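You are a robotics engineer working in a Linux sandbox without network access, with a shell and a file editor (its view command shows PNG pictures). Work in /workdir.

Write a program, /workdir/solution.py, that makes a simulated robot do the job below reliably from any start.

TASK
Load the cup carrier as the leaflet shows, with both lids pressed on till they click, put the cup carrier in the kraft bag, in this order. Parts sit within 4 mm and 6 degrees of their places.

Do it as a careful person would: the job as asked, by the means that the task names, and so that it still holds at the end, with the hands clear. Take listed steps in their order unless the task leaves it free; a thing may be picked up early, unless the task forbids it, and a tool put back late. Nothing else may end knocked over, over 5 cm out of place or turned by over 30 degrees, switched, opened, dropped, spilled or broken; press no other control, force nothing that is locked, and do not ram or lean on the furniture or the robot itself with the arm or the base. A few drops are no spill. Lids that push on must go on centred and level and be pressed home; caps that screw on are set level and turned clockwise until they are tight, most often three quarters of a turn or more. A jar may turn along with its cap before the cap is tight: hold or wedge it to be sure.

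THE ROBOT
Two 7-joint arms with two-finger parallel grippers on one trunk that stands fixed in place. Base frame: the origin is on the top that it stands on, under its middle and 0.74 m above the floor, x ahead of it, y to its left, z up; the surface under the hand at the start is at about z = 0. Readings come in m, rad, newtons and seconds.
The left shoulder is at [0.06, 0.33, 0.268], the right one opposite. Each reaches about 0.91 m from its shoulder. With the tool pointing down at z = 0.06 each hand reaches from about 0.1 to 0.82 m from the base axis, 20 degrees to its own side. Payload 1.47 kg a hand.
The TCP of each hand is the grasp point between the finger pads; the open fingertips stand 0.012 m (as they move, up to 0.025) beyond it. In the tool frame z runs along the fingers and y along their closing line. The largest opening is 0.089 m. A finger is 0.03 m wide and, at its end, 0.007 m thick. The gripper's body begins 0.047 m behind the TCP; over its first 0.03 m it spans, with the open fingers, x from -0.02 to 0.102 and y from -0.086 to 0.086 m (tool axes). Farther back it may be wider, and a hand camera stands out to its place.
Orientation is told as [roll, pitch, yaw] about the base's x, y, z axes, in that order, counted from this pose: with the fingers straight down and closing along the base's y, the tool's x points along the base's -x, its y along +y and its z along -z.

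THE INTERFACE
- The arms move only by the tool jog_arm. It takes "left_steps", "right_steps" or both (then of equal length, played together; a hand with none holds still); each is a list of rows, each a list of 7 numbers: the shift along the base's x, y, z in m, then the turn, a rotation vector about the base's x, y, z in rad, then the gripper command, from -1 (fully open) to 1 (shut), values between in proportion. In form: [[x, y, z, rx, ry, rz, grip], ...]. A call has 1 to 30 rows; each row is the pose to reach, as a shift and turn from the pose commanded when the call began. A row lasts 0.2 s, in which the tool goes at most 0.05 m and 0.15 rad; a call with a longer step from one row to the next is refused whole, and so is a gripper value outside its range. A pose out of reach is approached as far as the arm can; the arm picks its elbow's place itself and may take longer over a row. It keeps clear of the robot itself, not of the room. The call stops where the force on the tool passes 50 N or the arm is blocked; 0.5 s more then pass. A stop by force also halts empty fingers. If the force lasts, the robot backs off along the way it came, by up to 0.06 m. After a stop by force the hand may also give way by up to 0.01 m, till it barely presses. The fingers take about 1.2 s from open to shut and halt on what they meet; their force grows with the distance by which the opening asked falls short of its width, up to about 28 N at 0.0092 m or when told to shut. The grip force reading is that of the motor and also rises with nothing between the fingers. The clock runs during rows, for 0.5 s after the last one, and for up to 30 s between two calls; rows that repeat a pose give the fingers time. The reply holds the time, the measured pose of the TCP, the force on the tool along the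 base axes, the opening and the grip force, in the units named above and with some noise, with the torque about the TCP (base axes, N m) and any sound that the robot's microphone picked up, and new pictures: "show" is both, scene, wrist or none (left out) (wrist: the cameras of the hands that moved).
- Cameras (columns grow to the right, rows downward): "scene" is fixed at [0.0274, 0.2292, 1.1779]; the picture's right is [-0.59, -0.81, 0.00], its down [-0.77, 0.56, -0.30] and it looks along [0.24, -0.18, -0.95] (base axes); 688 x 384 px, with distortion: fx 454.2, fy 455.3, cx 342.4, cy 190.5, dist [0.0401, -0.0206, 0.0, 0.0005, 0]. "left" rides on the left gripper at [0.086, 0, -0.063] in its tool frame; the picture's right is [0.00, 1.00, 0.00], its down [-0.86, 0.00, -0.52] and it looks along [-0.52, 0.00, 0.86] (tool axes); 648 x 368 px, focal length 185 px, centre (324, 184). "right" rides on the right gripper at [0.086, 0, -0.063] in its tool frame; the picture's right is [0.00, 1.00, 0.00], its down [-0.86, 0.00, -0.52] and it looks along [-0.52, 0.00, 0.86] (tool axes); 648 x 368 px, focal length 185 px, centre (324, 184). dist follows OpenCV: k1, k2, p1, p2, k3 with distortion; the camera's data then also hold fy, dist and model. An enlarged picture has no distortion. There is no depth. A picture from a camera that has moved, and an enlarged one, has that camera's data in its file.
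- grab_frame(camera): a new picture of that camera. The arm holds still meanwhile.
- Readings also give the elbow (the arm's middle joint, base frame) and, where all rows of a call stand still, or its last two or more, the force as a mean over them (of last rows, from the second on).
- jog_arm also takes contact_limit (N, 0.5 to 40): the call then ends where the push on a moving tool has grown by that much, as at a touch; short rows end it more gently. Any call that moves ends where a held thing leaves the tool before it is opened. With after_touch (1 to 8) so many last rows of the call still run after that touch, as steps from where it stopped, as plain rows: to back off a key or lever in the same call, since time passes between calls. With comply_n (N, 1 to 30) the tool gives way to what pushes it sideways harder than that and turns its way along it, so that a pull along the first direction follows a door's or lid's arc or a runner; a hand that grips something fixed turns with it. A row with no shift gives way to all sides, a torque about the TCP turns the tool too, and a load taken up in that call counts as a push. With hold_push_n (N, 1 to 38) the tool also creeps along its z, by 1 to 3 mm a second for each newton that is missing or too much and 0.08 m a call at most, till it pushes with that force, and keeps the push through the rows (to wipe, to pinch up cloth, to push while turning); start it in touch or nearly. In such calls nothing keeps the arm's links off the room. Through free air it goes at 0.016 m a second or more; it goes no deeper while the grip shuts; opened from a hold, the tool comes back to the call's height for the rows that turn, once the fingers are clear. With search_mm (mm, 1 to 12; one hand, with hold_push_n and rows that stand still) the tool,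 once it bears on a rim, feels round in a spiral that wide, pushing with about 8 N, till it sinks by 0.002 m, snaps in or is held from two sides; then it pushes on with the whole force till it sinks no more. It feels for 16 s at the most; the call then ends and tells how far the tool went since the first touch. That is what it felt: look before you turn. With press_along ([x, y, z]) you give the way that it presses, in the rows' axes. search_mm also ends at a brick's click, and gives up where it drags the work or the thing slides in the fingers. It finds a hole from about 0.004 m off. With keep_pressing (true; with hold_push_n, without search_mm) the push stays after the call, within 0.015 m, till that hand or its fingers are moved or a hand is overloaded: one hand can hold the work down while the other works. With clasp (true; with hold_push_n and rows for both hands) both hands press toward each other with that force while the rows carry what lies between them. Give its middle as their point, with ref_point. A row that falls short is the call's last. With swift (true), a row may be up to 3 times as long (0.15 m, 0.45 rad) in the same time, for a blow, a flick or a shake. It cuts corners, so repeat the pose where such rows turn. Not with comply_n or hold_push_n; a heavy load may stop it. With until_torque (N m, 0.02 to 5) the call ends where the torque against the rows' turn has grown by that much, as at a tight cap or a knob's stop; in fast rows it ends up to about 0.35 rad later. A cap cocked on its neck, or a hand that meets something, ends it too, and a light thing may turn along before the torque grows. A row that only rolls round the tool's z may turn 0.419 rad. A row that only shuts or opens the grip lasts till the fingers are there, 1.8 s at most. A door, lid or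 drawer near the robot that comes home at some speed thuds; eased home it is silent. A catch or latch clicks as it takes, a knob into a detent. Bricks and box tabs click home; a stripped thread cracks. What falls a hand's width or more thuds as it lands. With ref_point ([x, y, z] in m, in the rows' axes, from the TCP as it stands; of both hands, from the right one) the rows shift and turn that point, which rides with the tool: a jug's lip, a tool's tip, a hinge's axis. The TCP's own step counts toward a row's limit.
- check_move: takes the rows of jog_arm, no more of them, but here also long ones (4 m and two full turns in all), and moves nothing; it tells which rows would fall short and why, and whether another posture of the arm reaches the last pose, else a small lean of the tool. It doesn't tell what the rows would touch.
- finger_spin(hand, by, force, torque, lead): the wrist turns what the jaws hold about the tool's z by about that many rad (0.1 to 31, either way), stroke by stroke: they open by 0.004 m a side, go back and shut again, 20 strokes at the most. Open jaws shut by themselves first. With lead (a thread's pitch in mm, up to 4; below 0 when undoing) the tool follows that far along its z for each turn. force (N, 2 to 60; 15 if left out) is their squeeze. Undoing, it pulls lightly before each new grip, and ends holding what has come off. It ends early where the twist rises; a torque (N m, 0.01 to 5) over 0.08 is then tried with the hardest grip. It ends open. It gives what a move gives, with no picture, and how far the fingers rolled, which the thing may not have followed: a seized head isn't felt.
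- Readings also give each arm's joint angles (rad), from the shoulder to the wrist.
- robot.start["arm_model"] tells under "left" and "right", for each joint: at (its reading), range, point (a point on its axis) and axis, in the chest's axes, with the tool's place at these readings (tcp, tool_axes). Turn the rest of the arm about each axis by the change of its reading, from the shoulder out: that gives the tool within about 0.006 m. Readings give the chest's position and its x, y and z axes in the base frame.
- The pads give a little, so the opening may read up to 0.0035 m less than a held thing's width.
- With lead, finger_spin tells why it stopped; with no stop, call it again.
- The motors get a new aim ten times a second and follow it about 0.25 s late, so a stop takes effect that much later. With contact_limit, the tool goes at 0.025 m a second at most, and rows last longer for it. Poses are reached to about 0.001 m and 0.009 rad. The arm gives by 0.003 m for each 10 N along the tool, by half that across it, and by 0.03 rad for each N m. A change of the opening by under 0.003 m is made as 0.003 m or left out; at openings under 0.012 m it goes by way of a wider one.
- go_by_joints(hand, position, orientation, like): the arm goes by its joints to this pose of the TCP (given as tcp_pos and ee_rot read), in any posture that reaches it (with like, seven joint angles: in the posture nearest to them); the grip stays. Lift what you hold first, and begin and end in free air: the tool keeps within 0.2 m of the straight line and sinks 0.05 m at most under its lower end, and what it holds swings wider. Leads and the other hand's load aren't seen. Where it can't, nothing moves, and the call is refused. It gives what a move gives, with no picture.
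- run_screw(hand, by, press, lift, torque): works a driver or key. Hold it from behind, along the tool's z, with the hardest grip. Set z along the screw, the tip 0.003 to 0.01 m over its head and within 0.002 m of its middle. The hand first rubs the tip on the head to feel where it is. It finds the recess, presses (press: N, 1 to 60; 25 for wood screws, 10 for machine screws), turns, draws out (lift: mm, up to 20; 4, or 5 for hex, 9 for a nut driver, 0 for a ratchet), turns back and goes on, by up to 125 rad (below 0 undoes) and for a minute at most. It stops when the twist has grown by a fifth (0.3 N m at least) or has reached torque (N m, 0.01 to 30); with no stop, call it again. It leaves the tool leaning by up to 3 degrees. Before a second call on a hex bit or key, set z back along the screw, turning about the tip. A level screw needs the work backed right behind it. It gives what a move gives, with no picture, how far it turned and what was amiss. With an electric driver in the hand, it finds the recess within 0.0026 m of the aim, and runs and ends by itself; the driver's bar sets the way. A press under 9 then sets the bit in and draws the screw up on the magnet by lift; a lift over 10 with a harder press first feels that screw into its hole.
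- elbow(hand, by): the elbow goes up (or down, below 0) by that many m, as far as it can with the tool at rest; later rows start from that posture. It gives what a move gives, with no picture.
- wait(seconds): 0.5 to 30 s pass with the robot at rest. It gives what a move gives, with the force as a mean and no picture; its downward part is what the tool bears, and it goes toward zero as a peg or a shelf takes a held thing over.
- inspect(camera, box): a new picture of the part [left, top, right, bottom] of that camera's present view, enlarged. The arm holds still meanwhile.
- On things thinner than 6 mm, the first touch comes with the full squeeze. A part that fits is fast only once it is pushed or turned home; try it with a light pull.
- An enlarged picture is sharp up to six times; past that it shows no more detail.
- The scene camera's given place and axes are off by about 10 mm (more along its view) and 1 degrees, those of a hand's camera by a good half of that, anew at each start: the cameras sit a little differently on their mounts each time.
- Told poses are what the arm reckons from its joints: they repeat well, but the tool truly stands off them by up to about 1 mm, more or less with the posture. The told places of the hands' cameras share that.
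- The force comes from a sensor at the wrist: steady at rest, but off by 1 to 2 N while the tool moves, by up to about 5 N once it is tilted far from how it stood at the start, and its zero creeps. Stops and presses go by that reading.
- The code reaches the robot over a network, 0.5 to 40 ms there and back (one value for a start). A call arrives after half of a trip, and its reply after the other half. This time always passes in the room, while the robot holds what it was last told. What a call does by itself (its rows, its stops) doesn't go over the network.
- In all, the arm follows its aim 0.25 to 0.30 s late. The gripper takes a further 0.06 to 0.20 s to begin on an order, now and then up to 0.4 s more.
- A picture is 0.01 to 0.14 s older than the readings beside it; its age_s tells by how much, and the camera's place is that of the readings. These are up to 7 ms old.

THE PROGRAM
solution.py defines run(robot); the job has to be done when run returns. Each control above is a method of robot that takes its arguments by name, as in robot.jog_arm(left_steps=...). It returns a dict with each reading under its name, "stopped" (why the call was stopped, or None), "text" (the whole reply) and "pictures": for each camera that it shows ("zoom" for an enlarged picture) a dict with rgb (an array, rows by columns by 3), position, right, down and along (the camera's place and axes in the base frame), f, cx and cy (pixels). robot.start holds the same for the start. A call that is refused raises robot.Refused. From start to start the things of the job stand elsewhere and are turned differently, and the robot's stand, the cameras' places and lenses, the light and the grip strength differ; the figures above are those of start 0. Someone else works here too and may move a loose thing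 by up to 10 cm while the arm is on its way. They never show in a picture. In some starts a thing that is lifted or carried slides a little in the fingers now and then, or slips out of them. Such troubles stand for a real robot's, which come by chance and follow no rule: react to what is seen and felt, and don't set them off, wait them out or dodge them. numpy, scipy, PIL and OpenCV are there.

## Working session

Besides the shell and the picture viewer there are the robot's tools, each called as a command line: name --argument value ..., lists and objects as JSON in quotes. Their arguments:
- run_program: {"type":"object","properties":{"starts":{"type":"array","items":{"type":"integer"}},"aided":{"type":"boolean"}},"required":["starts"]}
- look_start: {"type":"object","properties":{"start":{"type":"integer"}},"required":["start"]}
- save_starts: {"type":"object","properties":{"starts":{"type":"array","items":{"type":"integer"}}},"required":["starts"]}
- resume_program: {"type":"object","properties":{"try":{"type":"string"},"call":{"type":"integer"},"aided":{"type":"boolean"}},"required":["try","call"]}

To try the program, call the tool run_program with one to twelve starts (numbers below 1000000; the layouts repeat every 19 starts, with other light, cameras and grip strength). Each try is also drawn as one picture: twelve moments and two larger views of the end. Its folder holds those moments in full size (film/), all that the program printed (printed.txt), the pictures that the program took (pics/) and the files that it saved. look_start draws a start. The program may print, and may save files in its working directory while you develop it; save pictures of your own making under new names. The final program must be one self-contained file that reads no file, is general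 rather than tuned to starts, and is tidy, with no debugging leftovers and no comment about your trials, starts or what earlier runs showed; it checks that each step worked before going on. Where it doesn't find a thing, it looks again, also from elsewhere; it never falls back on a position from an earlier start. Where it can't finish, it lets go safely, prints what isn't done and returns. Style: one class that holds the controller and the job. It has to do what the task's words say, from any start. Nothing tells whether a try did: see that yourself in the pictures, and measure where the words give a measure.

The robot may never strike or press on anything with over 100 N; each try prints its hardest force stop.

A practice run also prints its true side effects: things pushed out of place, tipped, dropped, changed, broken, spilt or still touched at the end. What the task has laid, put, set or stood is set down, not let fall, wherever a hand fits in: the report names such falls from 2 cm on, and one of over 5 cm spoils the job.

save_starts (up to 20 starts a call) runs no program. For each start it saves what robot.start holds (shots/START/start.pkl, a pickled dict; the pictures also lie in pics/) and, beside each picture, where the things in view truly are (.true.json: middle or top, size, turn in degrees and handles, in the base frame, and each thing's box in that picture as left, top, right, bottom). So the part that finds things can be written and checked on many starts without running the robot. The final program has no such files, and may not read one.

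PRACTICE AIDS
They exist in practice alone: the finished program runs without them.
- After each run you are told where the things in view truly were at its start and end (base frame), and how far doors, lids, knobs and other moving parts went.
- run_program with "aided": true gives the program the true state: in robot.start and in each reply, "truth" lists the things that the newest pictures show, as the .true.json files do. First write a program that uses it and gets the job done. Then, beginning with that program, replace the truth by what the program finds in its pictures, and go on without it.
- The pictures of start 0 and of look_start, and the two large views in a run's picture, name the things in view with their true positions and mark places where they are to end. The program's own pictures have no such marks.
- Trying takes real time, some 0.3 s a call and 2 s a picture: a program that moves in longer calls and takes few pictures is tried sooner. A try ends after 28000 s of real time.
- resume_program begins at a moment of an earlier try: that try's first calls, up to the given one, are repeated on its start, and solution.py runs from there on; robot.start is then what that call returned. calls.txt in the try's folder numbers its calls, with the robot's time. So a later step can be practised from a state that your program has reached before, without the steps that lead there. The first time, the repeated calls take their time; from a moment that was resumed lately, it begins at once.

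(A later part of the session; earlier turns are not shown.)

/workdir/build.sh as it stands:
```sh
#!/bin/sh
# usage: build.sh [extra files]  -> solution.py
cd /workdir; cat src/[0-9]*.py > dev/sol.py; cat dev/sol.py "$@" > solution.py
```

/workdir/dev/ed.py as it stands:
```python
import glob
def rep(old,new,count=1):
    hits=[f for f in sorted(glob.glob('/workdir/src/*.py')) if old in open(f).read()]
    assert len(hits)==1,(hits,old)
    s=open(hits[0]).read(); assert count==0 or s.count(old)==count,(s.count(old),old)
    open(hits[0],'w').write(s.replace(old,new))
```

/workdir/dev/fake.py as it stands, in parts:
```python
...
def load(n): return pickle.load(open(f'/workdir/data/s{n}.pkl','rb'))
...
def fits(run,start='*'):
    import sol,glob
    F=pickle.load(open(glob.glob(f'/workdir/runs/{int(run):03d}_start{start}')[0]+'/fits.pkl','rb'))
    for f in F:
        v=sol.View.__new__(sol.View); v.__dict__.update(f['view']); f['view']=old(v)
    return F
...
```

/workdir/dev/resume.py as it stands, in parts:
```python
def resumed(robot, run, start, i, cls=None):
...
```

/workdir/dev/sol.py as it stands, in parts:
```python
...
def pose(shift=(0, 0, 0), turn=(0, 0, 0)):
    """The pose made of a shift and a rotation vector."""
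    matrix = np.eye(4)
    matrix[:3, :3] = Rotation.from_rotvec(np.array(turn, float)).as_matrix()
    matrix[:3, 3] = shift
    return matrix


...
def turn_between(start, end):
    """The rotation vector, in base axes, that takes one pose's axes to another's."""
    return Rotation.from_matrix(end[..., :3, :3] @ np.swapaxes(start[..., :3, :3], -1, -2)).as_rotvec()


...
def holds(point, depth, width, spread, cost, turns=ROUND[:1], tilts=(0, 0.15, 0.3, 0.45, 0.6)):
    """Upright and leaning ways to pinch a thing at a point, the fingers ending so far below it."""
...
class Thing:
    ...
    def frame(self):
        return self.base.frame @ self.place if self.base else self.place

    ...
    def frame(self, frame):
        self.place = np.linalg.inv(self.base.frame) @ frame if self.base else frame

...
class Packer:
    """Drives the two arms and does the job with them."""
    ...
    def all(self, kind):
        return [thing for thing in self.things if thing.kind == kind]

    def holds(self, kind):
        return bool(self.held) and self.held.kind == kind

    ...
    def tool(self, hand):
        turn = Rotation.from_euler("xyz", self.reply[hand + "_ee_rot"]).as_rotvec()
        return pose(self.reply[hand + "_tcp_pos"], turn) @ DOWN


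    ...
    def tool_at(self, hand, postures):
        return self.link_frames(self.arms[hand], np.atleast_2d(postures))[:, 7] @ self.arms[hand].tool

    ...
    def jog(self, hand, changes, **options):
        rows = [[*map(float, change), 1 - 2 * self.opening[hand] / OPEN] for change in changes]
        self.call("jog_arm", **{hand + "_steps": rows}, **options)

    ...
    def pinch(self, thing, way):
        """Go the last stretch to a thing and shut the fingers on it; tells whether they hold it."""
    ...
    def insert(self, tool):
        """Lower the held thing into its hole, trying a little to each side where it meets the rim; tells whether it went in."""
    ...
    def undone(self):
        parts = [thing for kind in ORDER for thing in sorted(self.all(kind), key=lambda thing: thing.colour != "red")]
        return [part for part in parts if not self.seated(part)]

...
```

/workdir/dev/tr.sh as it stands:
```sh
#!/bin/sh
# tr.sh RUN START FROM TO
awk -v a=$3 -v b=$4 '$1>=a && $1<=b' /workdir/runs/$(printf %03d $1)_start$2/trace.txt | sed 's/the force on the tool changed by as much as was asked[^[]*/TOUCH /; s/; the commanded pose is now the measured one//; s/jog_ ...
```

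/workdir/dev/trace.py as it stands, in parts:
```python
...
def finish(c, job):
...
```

View /workdir/runs/045_start74/film.png

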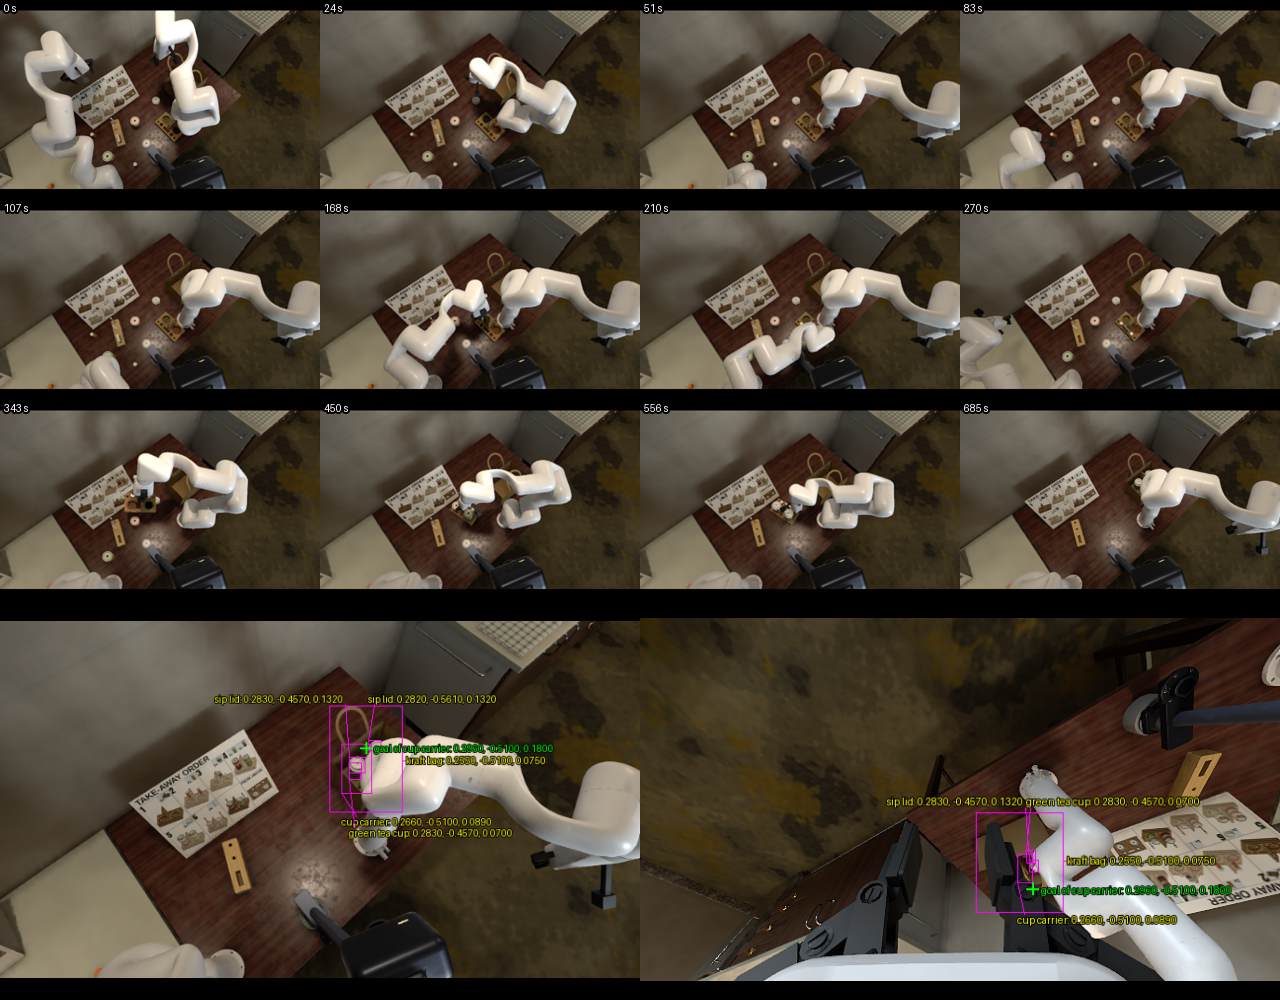

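```bash
cd /workdir; cat dev/tilts.py | head -30; for r in runs/04[45]_*; do echo -n "${r#runs/}: "; awk '/snap.*straighten/{f=1} f&&/multi straw/{printf "%s(q%s) ", $NF, $7} /STRAIGHTEN True/{printf "| "}' $r/trace.txt; echo; done
```

```text
import sys,pickle,glob
for d in sys.argv[1:]:
    F=pickle.load(open(d+'/fits.pkl','rb')); last=None; print(d)
    for f in F:
        o=[(t['name'][:7],t['centre'],t.get('tilt')) for t in f['truth'] if t['name'] in('paper-wrapped straw','cup carrier')]
        if f['call']>F[-1]['call']-45 and o!=last: print(f['call'],o)
        last=o
044_start57: 0.4/0(q0.68) | 0.7/0(q0.82) | 
044_start58: 5.1/5(q0.83) 4.9/5(q0.80) 0.5/0(q0.75) | 5.2/6(q0.79) 3.2/4(q0.80) 4.3/4(q0.72) 0.2/0(q0.70) | 
044_start59: 0.6/0(q0.91) | 0.5/0(q0.75) | 
044_start60: 2.7/5(q0.51) 1.8/1(q0.34) 0.9/1(q0.73) | 5.2/5(q0.80) 5.4/5(q0.59) 0.7/1(q0.63) | 
044_start61: 5.2/6(q0.63) 0.4/0(q0.71) | 3.7/4(q0.81) 3.4/3(q0.78) 1.0/0(q0.77) | 
044_start62: 5.6/5(q0.38) 5.5/5(q0.43) 0.1/0(q0.64) | 4.5/4(q0.66) 0.3/0(q0.64) | 
044_start63: 0.5/0(q0.61) | 1.3/0(q0.72) | 
044_start64: 5.6/6(q0.87) 0.4/0(q0.77) | 5.0/5(q0.79) 4.7/4(q0.79) 4.2/4(q0.91) 0.4/0(q0.87) | 
044_start69: 0.3/0(q0.72) | 5.6/5(q0.69) 1.3/0(q0.77) | 
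044_start70: 5.8/5(q0.71) 5.7/5(q0.83) 0.9/0(q0.75) | 4.1/4(q0.79) 4.5/4(q0.84) 1.2/0(q0.89) | 
045_start65: 0.3/0(q0.79) | 0.3/0(q0.83) | 
045_start66: 0.2/0(q0.72) | 5.4/5(q0.71) 4.8/4(q0.74) 4.5/4(q0.80) 0.5/0(q0.69) | 
045_start67: 0.6/0(q0.25) 0.1/0(q0.55) | 0.4/0(q0.75) | 
045_start68: 1.1/0(q0.73) | 5.5/5(q0.87) 1.0/0(q0.81) | 
045_start71: 0.7/0(q0.71) | 5.4/6(q0.31) 5.8/6(q0.81) 4.7/5(q0.76) 1.5/0(q0.86) | 
045_start72: 0.4/0(q0.78) | 1.0/0(q0.79) | 
045_start73: 0.2/0(q0.35) 0.4/0(q0.83) | 0.5/0(q0.91) | 
045_start74: 0.7/0(q0.21) 0.4/0(q0.71) | 4.4/4(q0.81) 0.6/0(q0.73) | 
045_start75: 0.7/0(q0.28) 0.6/0(q0.80) | 4.2/4(q0.70) 2.8/4(q0.84) 3.6/4(q0.84) 0.2/0(q0.74) | 
045_start79: 0.9/0(q0.30) 0.7/0(q0.88) | 0.2/0(q0.76) | 
045_start88: 0.4/0(q0.74) | 0.2/0(q0.84) | 
045_start89: 5.4/5(q0.71) 0.8/0(q0.70) | 0.8/0(q0.78) | 
```

```bash
cd /workdir; ls runs/045_start74; cat > /tmp/fin.py <<'EOF'
import sys,pickle,glob; sys.path.insert(0,'/workdir/dev'); import numpy as np
import sol
for r in sorted(glob.glob(sys.argv[1])):
    try: S=pickle.load(open(r+'/snaps.pkl','rb'))
    except Exception as e: print(r,e); continue
    s=S[-1]; T=s['truth']
    print(r[-11:], s['tag'], ' '.join('%s:%s'%(t['name'][:4],t.get('tilt')) for t in T if t['name'] not in('leaflet','straw stand')))
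EOF
python3 /tmp/fin.py 'runs/04[45]_*'
```

```text
calls.txt
film
film.png
fits.pkl
pics
printed.txt
snaps.pkl
solution.py
trace.txt
044_start57 straighten cup :0 blac:0 syru:0 gree:0 syru:0 pape:0 pape:0 napk:0 sip :0 sip :0 kraf:None
044_start58 straighten cup :0 blac:0 syru:0 gree:0 syru:0 pape:4 pape:0 napk:0 sip :0 sip :0 kraf:None
044_start59 straighten cup :0 blac:0 syru:0 gree:0 syru:0 pape:0 pape:0 napk:0 sip :0 sip :0 kraf:None
044_start60 straighten cup :0 blac:1 syru:1 gree:1 syru:1 pape:5 pape:1 napk:1 sip :1 sip :1 kraf:None
044_start61 straighten cup :0 blac:0 syru:0 gree:0 syru:0 pape:3 pape:0 napk:0 sip :0 sip :0 kraf:None
044_start62 straighten cup :0 blac:0 syru:0 gree:0 syru:0 pape:4 pape:0 napk:0 sip :0 sip :0 kraf:None
044_start63 straighten cup :0 blac:0 syru:0 gree:0 syru:0 pape:0 pape:0 napk:0 sip :0 sip :0 kraf:None
044_start64 straighten cup :0 blac:0 syru:0 gree:0 syru:0 pape:4 pape:0 napk:0 sip :0 sip :0 kraf:None
044_start69 straighten cup :0 blac:0 syru:0 gree:0 syru:0 pape:5 pape:0 napk:0 sip :0 sip :0 kraf:None
044_start70 straighten cup :0 blac:0 syru:0 gree:0 syru:0 pape:4 pape:0 napk:0 sip :0 sip :0 kraf:None
045_start65 straighten cup :0 blac:0 syru:0 gree:0 syru:0 pape:0 pape:0 napk:0 sip :0 sip :0 kraf:None
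045_start66 straighten cup :0 blac:0 syru:0 gree:0 syru:0 pape:4 pape:0 napk:0 sip :0 sip :0 kraf:None
045_start67 straighten cup :0 blac:0 syru:0 gree:0 syru:0 pape:0 pape:0 napk:0 sip :0 sip :0 kraf:None
045_start68 straighten cup :0 blac:0 syru:0 gree:0 syru:0 pape:5 pape:0 napk:0 sip :0 sip :0 kraf:None
045_start71 straighten cup :0 blac:0 syru:0 gree:0 syru:0 pape:5 pape:0 napk:0 sip :0 sip :0 kraf:None
045_start72 straighten cup :0 blac:0 syru:0 gree:0 syru:0 pape:0 pape:0 napk:0 sip :0 sip :0 kraf:None
045_start73 straighten cup :0 blac:0 syru:0 gree:0 syru:0 pape:0 pape:0 napk:0 sip :0 sip :0 kraf:None
045_start74 straighten cup :0 blac:0 syru:0 gree:0 syru:0 pape:4 pape:0 napk:0 sip :0 sip :0 kraf:None
045_start75 straighten cup :0 blac:0 syru:0 gree:0 syru:0 pape:4 pape:0 napk:0 sip :0 sip :0 kraf:None
045_start79 straighten cup :0 blac:0 syru:0 gree:0 syru:0 pape:0 pape:0 napk:0 sip :0 sip :0 kraf:None
045_start88 straighten cup :0 blac:0 syru:0 gree:0 syru:0 pape:0 pape:0 napk:0 sip :0 sip :0 kraf:None
045_start89 straighten cup :0 blac:0 syru:0 gree:0 syru:0 pape:0 pape:0 napk:0 sip :0 sip :0 kraf:None
```

```bash
cd /workdir; cat > /tmp/fin.py <<'EOF'
import sys,pickle,glob; sys.path.insert(0,'/workdir/dev'); import numpy as np
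for r in sorted(glob.glob(sys.argv[1])):
    F=pickle.load(open(r+'/fits.pkl','rb'))
    L=open(r+'/trace.txt').read().split('\n'); c0=[int(l.split()[0]) for l in L if 'TAKE carrier' in l and '-> bag' in l][-1]
    c1=[int(l.split()[0]) for l in L if 'straighten' in l][0]
    o=[];seen=set()
    for f in F:
        if c0<f['call']<=c1 and f['kind']=='carrier' and f['call'] not in seen and f['view']['focal']>190:
            seen.add(f['call'])
            C=[t for t in f['truth'] if t['name']=='cup carrier'][0]
            S=[t for t in f['truth'] if 'paper' in t['name']]
            o.append('z%3.0f c%s s%s'%(C['centre'][2]*1e3-89,C.get('tilt'),','.join(str(t.get('tilt')) for t in S)))
    print(r[-7:], 'yaw %4.0f'%C.get('turn',C.get('yaw',0)),' | '.join(o))
print(C)
EOF
python3 /tmp/fin.py 'runs/04[45]_*'
```

```text
start57 yaw  -90 z  0 c0 s0,0 | z  0 c0 s0,0 | z265 c0 s0,0 | z171 c0 s0,0 | z  0 c0 s0,0
start58 yaw  -90 z  0 c0 s0,0 | z  0 c0 s0,0 | z266 c1 s5,5 | z171 c1 s5,5 | z  0 c0 s6,5
start59 yaw   89 z  0 c0 s0,0 | z  0 c0 s0,0 | z266 c0 s4,0 | z171 c0 s1,0 | z  0 c0 s0,0
start60 yaw   90 z -4 c1 s0,0 | z -4 c1 s0,0 | z262 c0 s4,4 | z167 c1 s5,6 | z -3 c0 s5,5
start61 yaw  136 z  0 c0 s0,0 | z  0 c0 s0,0 | z266 c0 s4,4 | z170 c1 s6,6 | z  0 c0 s4,5
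start62 yaw   92 z  0 c0 s0,0 | z  0 c0 s0,0 | z265 c0 s5,0 | z170 c1 s6,1 | z  0 c0 s4,5
start63 yaw  -89 z  0 c0 s0,0 | z  0 c0 s0,0 | z266 c0 s0,0 | z171 c1 s1,0 | z171 c1 s1,1 | z  0 c0 s0,0
start64 yaw   90 z  0 c0 s0,0 | z  0 c0 s0,0 | z265 c0 s0,4 | z170 c1 s5,6 | z  0 c0 s5,6
start69 yaw  -91 z -2 c0 s0,0 | z -2 c0 s0,0 | z264 c0 s5,0 | z170 c2 s4,1 | z -1 c0 s5,0
start70 yaw  -91 z  0 c0 s0,0 | z  0 c0 s0,0 | z265 c0 s5,4 | z172 c1 s6,6 | z171 c1 s6,5 | z  0 c0 s4,5
start65 yaw   90 z  0 c0 s0,0 | z  0 c0 s0,0 | z266 c1 s5,1 | z170 c2 s7,5 | z  0 c0 s0,0
start66 yaw   90 z  0 c0 s0,0 | z  0 c0 s0,0 | z265 c0 s0,0 | z169 c1 s1,5 | z  0 c0 s5,0
start67 yaw   90 z  0 c0 s0,0 | z  0 c0 s0,0 | z266 c0 s1,4 | z170 c1 s5,5 | z170 c2 s5,5 | z  0 c0 s0,0
start68 yaw  -90 z  0 c0 s4,0 | z  0 c0 s4,0 | z266 c0 s6,0 | z170 c1 s5,1 | z  0 c0 s5,0
start71 yaw  -91 z  0 c0 s0,0 | z  0 c0 s0,0 | z266 c0 s5,0 | z171 c1 s5,1 | z  0 c0 s6,0
start72 yaw  -90 z  0 c0 s0,0 | z  0 c0 s0,0 | z266 c0 s0,1 | z170 c0 s0,0 | z  0 c0 s0,0
start73 yaw   90 z  0 c0 s0,0 | z  0 c0 s0,0 | z266 c0 s0,1 | z170 c0 s0,1 | z  0 c0 s0,0
start74 yaw   89 z  0 c0 s0,0 | z  0 c0 s0,0 | z266 c0 s0,1 | z170 c1 s1,4 | z  0 c0 s4,0
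start75 yaw   90 z  0 c0 s0,0 | z  0 c0 s0,0 | z253 c2 s8,3 | z170 c1 s6,1 | z  0 c0 s4,0
start79 yaw   90 z  0 c0 s0,3 | z  0 c0 s0,3 | z252 c1 s3,7 | z170 c1 s0,5 | z171 c0 s0,5 | z  0 c0 s0,0
start88 yaw   90 z  0 c0 s0,0 | z  0 c0 s0,0 | z265 c0 s5,1 | z170 c1 s6,4 | z  0 c0 s0,0
start89 yaw  -90 z  0 c0 s0,0 | z  0 c0 s0,0 | z266 c0 s1,5 | z171 c1 s1,4 | z171 c0 s0,5 | z  0 c0 s0,5
{'name': 'cup carrier', 'centre': [0.256, -0.21, 0.089], 'size': [0.194, 0.114, 0.177], 'yaw': -90.0, 'tilt': 0, 'foot_top_z': [0.0, 0.177], 'handles': [[0.243, -0.21, 0.164]]}
```

```bash
cd /workdir; cat dev/resume.py; grep -n "advance carrier" runs/045_start88/trace.txt runs/044_start61/trace.txt runs/044_start70/trace.txt runs/044_start58/trace.txt; dev/tr.sh 45 88 415 460 | grep -v wide; sed -n 415,450p runs/045_start88/calls.txt | cut -c1-150
```

```text
def resumed(robot, run, start, i, cls=None):
    S = pickle.load(open(f'/workdir/runs/{run:03d}_start{start}/snaps.pkl', 'rb'))[i]
    class R:
        start, Refused = S['start'], robot.Refused
        def __getattr__(s, n): return getattr(robot, n)
    c = (cls or Traced)(R())
    c.things = [Thing(k, p, None, col) for k, p, b, col in S['things']]
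    for t, (k, p, b, col) in zip(c.things, S['things']): t.base = None if b is None else c.things[b]
    c.reply, c.mounts, c.opening, c.working, c.hover = S['reply'], S['mounts'], S['opening'], S['working'], S['hover']
    c.ground = Delaunay(S['ground']); c.robot.n = S['call']; c.survey = lambda: None
    return c
runs/045_start88/trace.txt:119: 425   545   snap#10 advance carrier
runs/044_start61/trace.txt:130: 416   546   snap#11 advance carrier
runs/044_start70/trace.txt:121: 419   558   snap#10 advance carrier
runs/044_start70/trace.txt:129: 461   617   snap#11 advance carrier
runs/044_start58/trace.txt:120: 418   530   snap#10 advance carrier
 416   536    fit#148 zoom carrier q 0.62 n 89 d [-0.1  0.5 -0.2] [ 0.  -0.   0.3] err [ 0.3 -0.3 -0.7] tilt 0.0/0
 417   536    fit#149 HELD straw q 0.88 d [ 0.1 -0.1 -0.3] [ 0.1 -0.   0. ] err [ 0.5 -0.   0.7] tilt 0.1/0
 420   541    stop row 10 (right hand): TOUCH [] [ 447.9 -213.1  166. ] [-0.1, -0.1, 1.0] 0.0096
 425   545    fit#151 multi straw q 0.89 err [1.5 0.6 0.4] tilt 0.2/0
 425   545   done [-78.9  35.3  12.4] lean 0.2
 425   545   snap#10 advance carrier
 425   545 TAKE carrier right lean 0 margins 1.00 1.00 [ 362.3 -199.8    0. ] -> bag
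 430   551    fit#153 zoom carrier q 0.72 n 102 d [-0.  -0.3 -0.1] [ 0.  -0.   0.2] err [ 0.4 -0.9 -0.6] tilt 0.0/0
 434   554    fit#154 zoom carrier q 0.69 n 82 d [-0.2  0.5  0.9] [-0.   0.   0.2] err [ 0.2 -0.7  0.4] tilt 0.0/0
 437   560 PUT carrier bag width 0.0060
 445   585    fit#156 HELD carrier q 0.67 d [ 3.   0.2 -0.5] [ 0.1 -0.9  0. ] err [1.  0.1 0.7] tilt 1.0/0
 449   588    fit#158 HELD carrier q 0.71 d [0.4 0.2 0.1] [ 0.1 -0.   0. ] err [ 0.9 -0.1  0.8] tilt 0.3/1
 451   597    stop row 30 (right hand): TOUCH [] [ 279.7 -509.8  179.5] [0.2, 0.4, -5.0] 0.006
 456   601    fit#160 zoom carrier q 0.62 n 109 d [ 0.  -0.1 -3.8] [-0.  -0.  -0.1] err [ 0.  -0.3 -3.3] tilt 0.0/0
 456   601   done [12.8 -0.1  1. ] lean 0.0
 456   601   snap#11 straighten
415 536.3 s grab_frame
416 536.3 s inspect
417 536.3 s inspect
418 537.1 s jog_arm
419 537.8 s jog_arm
420 540.7 s jog_arm
421 542.0 s jog_arm
422 543.7 s jog_arm
423 544.7 s wait
424 544.7 s grab_frame
425 544.8 s inspect
426 546.1 s jog_arm
427 549.7 s go_by_joints
428 550.7 s wait
429 550.7 s grab_frame
430 550.7 s inspect
431 552.9 s jog_arm
432 553.9 s wait
433 553.9 s grab_frame
434 553.9 s inspect
435 556.1 s jog_arm
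436 557.6 s jog_arm
437 560.2 s jog_arm
438 566.9 s jog_arm
439 573.5 s jog_arm
440 580.1 s jog_arm
441 581.9 s jog_arm
442 584.2 s jog_arm
443 585.2 s wait
444 585.2 s grab_frame
445 585.2 s inspect
446 587.1 s jog_arm
447 588.1 s wait
448 588.1 s grab_frame
449 588.1 s inspect
450 588.9 s jog_arm
```

```bash
cd /workdir; cat > /tmp/x6.py <<'EOF'


class Watch(Traced):
    def call(s, control, **kw):
        super().call(control, **kw)
        if control == 'jog_arm' and (s.holds('carrier') or s.opening[s.working] == 0):
            rows = np.array(kw[s.working + '_steps'])[:, :6]
            T = s.robot.grab_frame(camera=s.working)['truth']
            C = [t for t in T if t['name'] == 'cup carrier']
            print(len(rows), (rows[-1, :3] * 1e3).round(), np.degrees(rows[-1, 3:]).round(), 'F', s.reply[s.working + '_contact_force'], 'c', C and C[0]['tilt'], 's', [t['tilt'] for t in T if 'paper' in t['name']])
    def straighten(s, straw): return True
    def park(s, hand): return True if not s.undone() else super().park(hand)


def run(robot):
    import os
    run_, start, i = map(int, open('/tmp/which').read().split())
    c = resumed(robot, run_, start, i, Watch); finish(c, c.work)
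EOF
echo 45 88 10 > /tmp/which; ./build.sh dev/trace.py dev/resume.py /tmp/x6.py
```

```text
(no output)
```

resume_program --try "045_start88" --call 425 --aided true

```text
start 88: the program ran to its end; ended at 602 s after 42 calls; force stops 0; side effects: none; picture: runs/046_start88/film.png
truly, at the start (base frame, m): cup carrier middle [0.287, -0.255, 0.089], turned 128.0 degrees; black tea cup middle [0.278, -0.087, 0.058], turned -111.0 degrees; syrup vial middle [0.388, 0.254, 0.035], turned -139.0 degrees; green tea cup middle [-0.014, 0.202, 0.058], turned -95.0 degrees; syrup vial middle [0.31, 0.237, 0.035], turned -160.0 degrees; paper-wrapped straw middle [0.376, 0.141, 0.08], turned -75.0 degrees; paper-wrapped straw middle [0.328, 0.128, 0.08], turned -75.0 degrees; napkin bundle middle [0.255, 0.109, 0.05], turned -165.0 degrees; sip lid middle [0.089, -0.165, 0.01], turned -157.0 degrees; sip lid middle [0.119, 0.044, 0.01], turned -6.0 degrees; kraft bag middle [0.259, -0.51, 0.075]; leaflet middle [0.583, -0.11, 0.133], turned -77.0 degrees
truly, at the end (base frame, m): cup carrier middle [0.27, -0.511, 0.089], turned 90.0 degrees; black tea cup middle [0.286, -0.562, 0.07], turned 39.0 degrees; syrup vial middle [0.232, -0.462, 0.047], turned -34.0 degrees; green tea cup middle [0.286, -0.46, 0.07], turned 116.0 degrees; syrup vial middle [0.233, -0.56, 0.047], turned -130.0 degrees; paper-wrapped straw middle [0.232, -0.596, 0.087], turned 75.0 degrees; paper-wrapped straw middle [0.233, -0.43, 0.087], turned 45.0 degrees; napkin bundle middle [0.232, -0.512, 0.057], turned -90.0 degrees; sip lid middle [0.286, -0.562, 0.132], turned 142.0 degrees; sip lid middle [0.286, -0.46, 0.132], turned -96.0 degrees; kraft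 bag middle [0.256, -0.509, 0.075]
2 [0. 0. 0.] [0. 0. 0.] F [-0.7, -0.1, 0.3] c 0 s [0, 0]
10 [  0.   0. 190.] [0. 0. 0.] F [-0.3, 0.1, -6.2] c 0 s [5, 1]
30 [  0.   0. 120.] [ 0. -0. -0.] F [-0.2, 0.1, -6.3] c 0 s [4, 0]
30 [  41. -160.   -9.] [  0.   0. -53.] F [-0.2, 0.2, -6.3] c 0 s [5, 0]
30 [ -40. -164.  -10.] [ -0.  -0. -53.] F [-0.2, 0.1, -6.3] c 0 s [5, 0]
6 [ -0.   0. -55.] [0. 0. 0.] F [-0.3, 0.0, -6.2] c 0 s [4, 0]
10 [-85.   0.  30.] [ 0. -0.  0.] F [-0.1, 0.1, -6.4] c 0 s [5, 0]
5 [  6.   1. -95.] [-0. -1. -1.] F [-0.2, 0.0, -6.1] c 1 s [5, 1]
1 [ 1. -0. -0.] [-0. -0. -0.] F [-0.2, 0.0, -6.1] c 1 s [5, 1]
30 [  -0.   -0. -173.] [ 0. -0.  0.] F [-0.1, -0.1, -5.2] c 1 s [5, 1]
2 [0. 0. 0.] [0. 0. 0.] F [-0.1, -0.2, 0.5] c 0 s [4, 0]
```

```bash
cd /workdir; cat >> /tmp/x6.py <<'EOF'


def glide(self, hand, target, step, **options):
    start = self.tool(hand)
    change = np.r_[target[:3, 3] - start[:3, 3], turn_between(start, target)]
    count = int(min(max(np.linalg.norm(change[:3]) / step, np.linalg.norm(change[3:]) / 0.05), 29)) + 1
    shares = np.linspace(0, 1, count + 1)[1:]
    if self.holds('carrier'):
        shares = (1 - np.cos(np.linspace(0, np.pi, min(3 * count, 30) + 1)[1:])) / 2
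    self.jog(hand, np.outer(shares, change), **options)
    return not self.reply["stopped"] and np.linalg.norm(self.tool(hand)[:3, 3] - target[:3, 3]) < 0.003
Packer.glide = glide
_rise = Packer.rise
def rise(self):
    if self.holds('carrier') and self.held.frame[2, 3] < 0.005:
        for _ in range(4):
            self.jog(self.working, np.outer(np.arange(1, 7) * 0.0005, [0, 0, 1, 0, 0, 0]))
    _rise(self)
Packer.rise = rise
EOF
./build.sh dev/trace.py dev/resume.py /tmp/x6.py
```

```text
(no output)
```

resume_program --try "045_start88" --call 425 --aided true

```text
start 88: the program ran to its end; ended at 622 s after 50 calls; force stops 0; side effects: none; picture: runs/047_start88/film.png
truly, at the start (base frame, m): cup carrier middle [0.287, -0.255, 0.089], turned 128.0 degrees; black tea cup middle [0.278, -0.087, 0.058], turned -111.0 degrees; syrup vial middle [0.388, 0.254, 0.035], turned -139.0 degrees; green tea cup middle [-0.014, 0.202, 0.058], turned -95.0 degrees; syrup vial middle [0.31, 0.237, 0.035], turned -160.0 degrees; paper-wrapped straw middle [0.376, 0.141, 0.08], turned -75.0 degrees; paper-wrapped straw middle [0.328, 0.128, 0.08], turned -75.0 degrees; napkin bundle middle [0.255, 0.109, 0.05], turned -165.0 degrees; sip lid middle [0.089, -0.165, 0.01], turned -157.0 degrees; sip lid middle [0.119, 0.044, 0.01], turned -6.0 degrees; kraft bag middle [0.259, -0.51, 0.075]; leaflet middle [0.583, -0.11, 0.133], turned -77.0 degrees
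truly, at the end (base frame, m): cup carrier middle [0.27, -0.51, 0.089], turned 89.0 degrees; black tea cup middle [0.286, -0.562, 0.07], turned 38.0 degrees; syrup vial middle [0.233, -0.46, 0.047], turned -35.0 degrees; green tea cup middle [0.287, -0.459, 0.07], turned 115.0 degrees; syrup vial middle [0.233, -0.559, 0.047], turned -131.0 degrees; paper-wrapped straw middle [0.233, -0.589, 0.087], turned 74.0 degrees; paper-wrapped straw middle [0.235, -0.429, 0.087], turned 44.0 degrees; napkin bundle middle [0.233, -0.51, 0.057], turned -91.0 degrees; sip lid middle [0.286, -0.562, 0.132], turned 141.0 degrees; sip lid middle [0.287, -0.459, 0.132], turned -96.0 degrees; kraft bag middle [0.257, -0.509, 0.075]
2 [0. 0. 0.] [0. 0. 0.] F [-1.0, -0.2, 0.3] c 0 s [0, 0]
6 [0. 0. 3.] [0. 0. 0.] F [-0.5, -0.1, -5.1] c 0 s [0, 0]
6 [0. 0. 3.] [0. 0. 0.] F [-0.2, 0.1, -6.4] c 0 s [0, 0]
6 [0. 0. 3.] [0. 0. 0.] F [-0.3, 0.0, -6.3] c 0 s [0, 0]
6 [0. 0. 3.] [0. 0. 0.] F [-0.1, 0.0, -6.3] c 0 s [0, 0]
27 [  0.   0. 179.] [0. 0. 0.] F [-0.2, -0.2, -6.4] c 0 s [0, 0]
30 [ -0.  -0. 120.] [-0. -0.  0.] F [-0.2, 0.0, -6.2] c 0 s [0, 0]
30 [  41. -161.   -9.] [  0.   0. -53.] F [-0.3, 0.0, -6.1] c 0 s [0, 0]
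30 [ -40. -164.  -10.] [ -0.   0. -53.] F [-0.1, 0.1, -6.3] c 0 s [0, 0]
18 [ -1.   1. -55.] [ 0. -0.  0.] F [-0.2, 0.1, -6.1] c 0 s [0, 0]
27 [-85.  -1.  30.] [ 0. -0. -0.] F [-0.1, 0.0, -6.1] c 0 s [0, 0]
15 [  7.   1. -95.] [-0. -1. -1.] F [-0.2, -0.1, -6.0] c 1 s [1, 1]
3 [ 0. -0. -0.] [-0. -0. -0.] F [-0.4, -0.1, -6.1] c 1 s [1, 1]
30 [   0.    0. -172.] [ 0.  0. -0.] F [0.2, -0.5, -4.9] c 1 s [1, 1]
2 [0. 0. 0.] [0. 0. 0.] F [-0.2, -0.1, 0.5] c 0 s [0, 0]
```

```bash
cd /workdir; python3 - <<'EOF'
import sys; sys.path.insert(0,'dev')
from ed import rep
rep('''def block(x, y, z, corner=0.0):''','''def eased(count):
    """Shares of a way, from 0 to 1 in so many steps, that begin and end slowly."""
    return (1 - np.cos(np.linspace(0, np.pi, count + 1))) / 2


def block(x, y, z, corner=0.0):''')
rep('''        """Move the tool along a straight line; tells whether it got there."""''',
    '''        """Move the tool along a straight line, the carrier without a jolt; tells whether it got there."""''')
rep('''        self.jog(hand, np.linspace(0, change, count + 1)[1:], **options)
''','''        shares = eased(min(3 * count, 30)) if self.holds("carrier") else np.linspace(0, 1, count + 1)
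        self.jog(hand, np.outer(shares[1:], change), **options)
''')
rep('''            ease = share * (1 - np.cos(np.linspace(0, np.pi, 31))) / 2
            tools = self.tool_at(hand, joints + np.outer(ease, posture - joints))
''','''            tools = self.tool_at(hand, joints + np.outer(share * eased(30), posture - joints))
''')
rep('''        if not self.pinch(thing, way):
            return False
        self.rise()
''','''        if not self.pinch(thing, way):
            return False
        if thing.kind == "carrier":
            # Its weight is taken up slowly, or it would swing and tip the straws.
            self.glide(hand, pose(Z * 0.006) @ self.tool(hand), 0.001)
        self.rise()
''')
rep('''            if not self.clicked:
                self.jog(hand, np.zeros((6, 6)), hold_push_n''','''            if not self.clicked and self.tool(hand)[2, 3] > rim - 0.012:
                self.jog(hand, np.zeros((6, 6)), hold_push_n''')
rep('''    def push(self, thing):''','''    def straighten_straws(self):
        """Tells whether both straws were seen upright, at once or after some pinches."""
        return all([any(self.straighten(straw) for _ in range(7)) for straw in self.all("straw")])

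    def push(self, thing):''')
rep('''                self.vouched, self.failures = [], []
            tries''','''                self.vouched, self.failures = [], []
                if part.kind == "carrier" and not self.held:
                    self.straighten_straws()
            tries''')
rep('''        for straw in self.all("straw"):
            if not any(self.straighten(straw) for _ in range(7)):
                print("A straw was not seen to stand upright in its hole.")
''','''        if not self.straighten_straws():
            print("A straw was not seen to stand upright in its hole.")
''')
EOF
./build.sh dev/trace.py; python3 -c "import solution"
```

```text
(no output)
```

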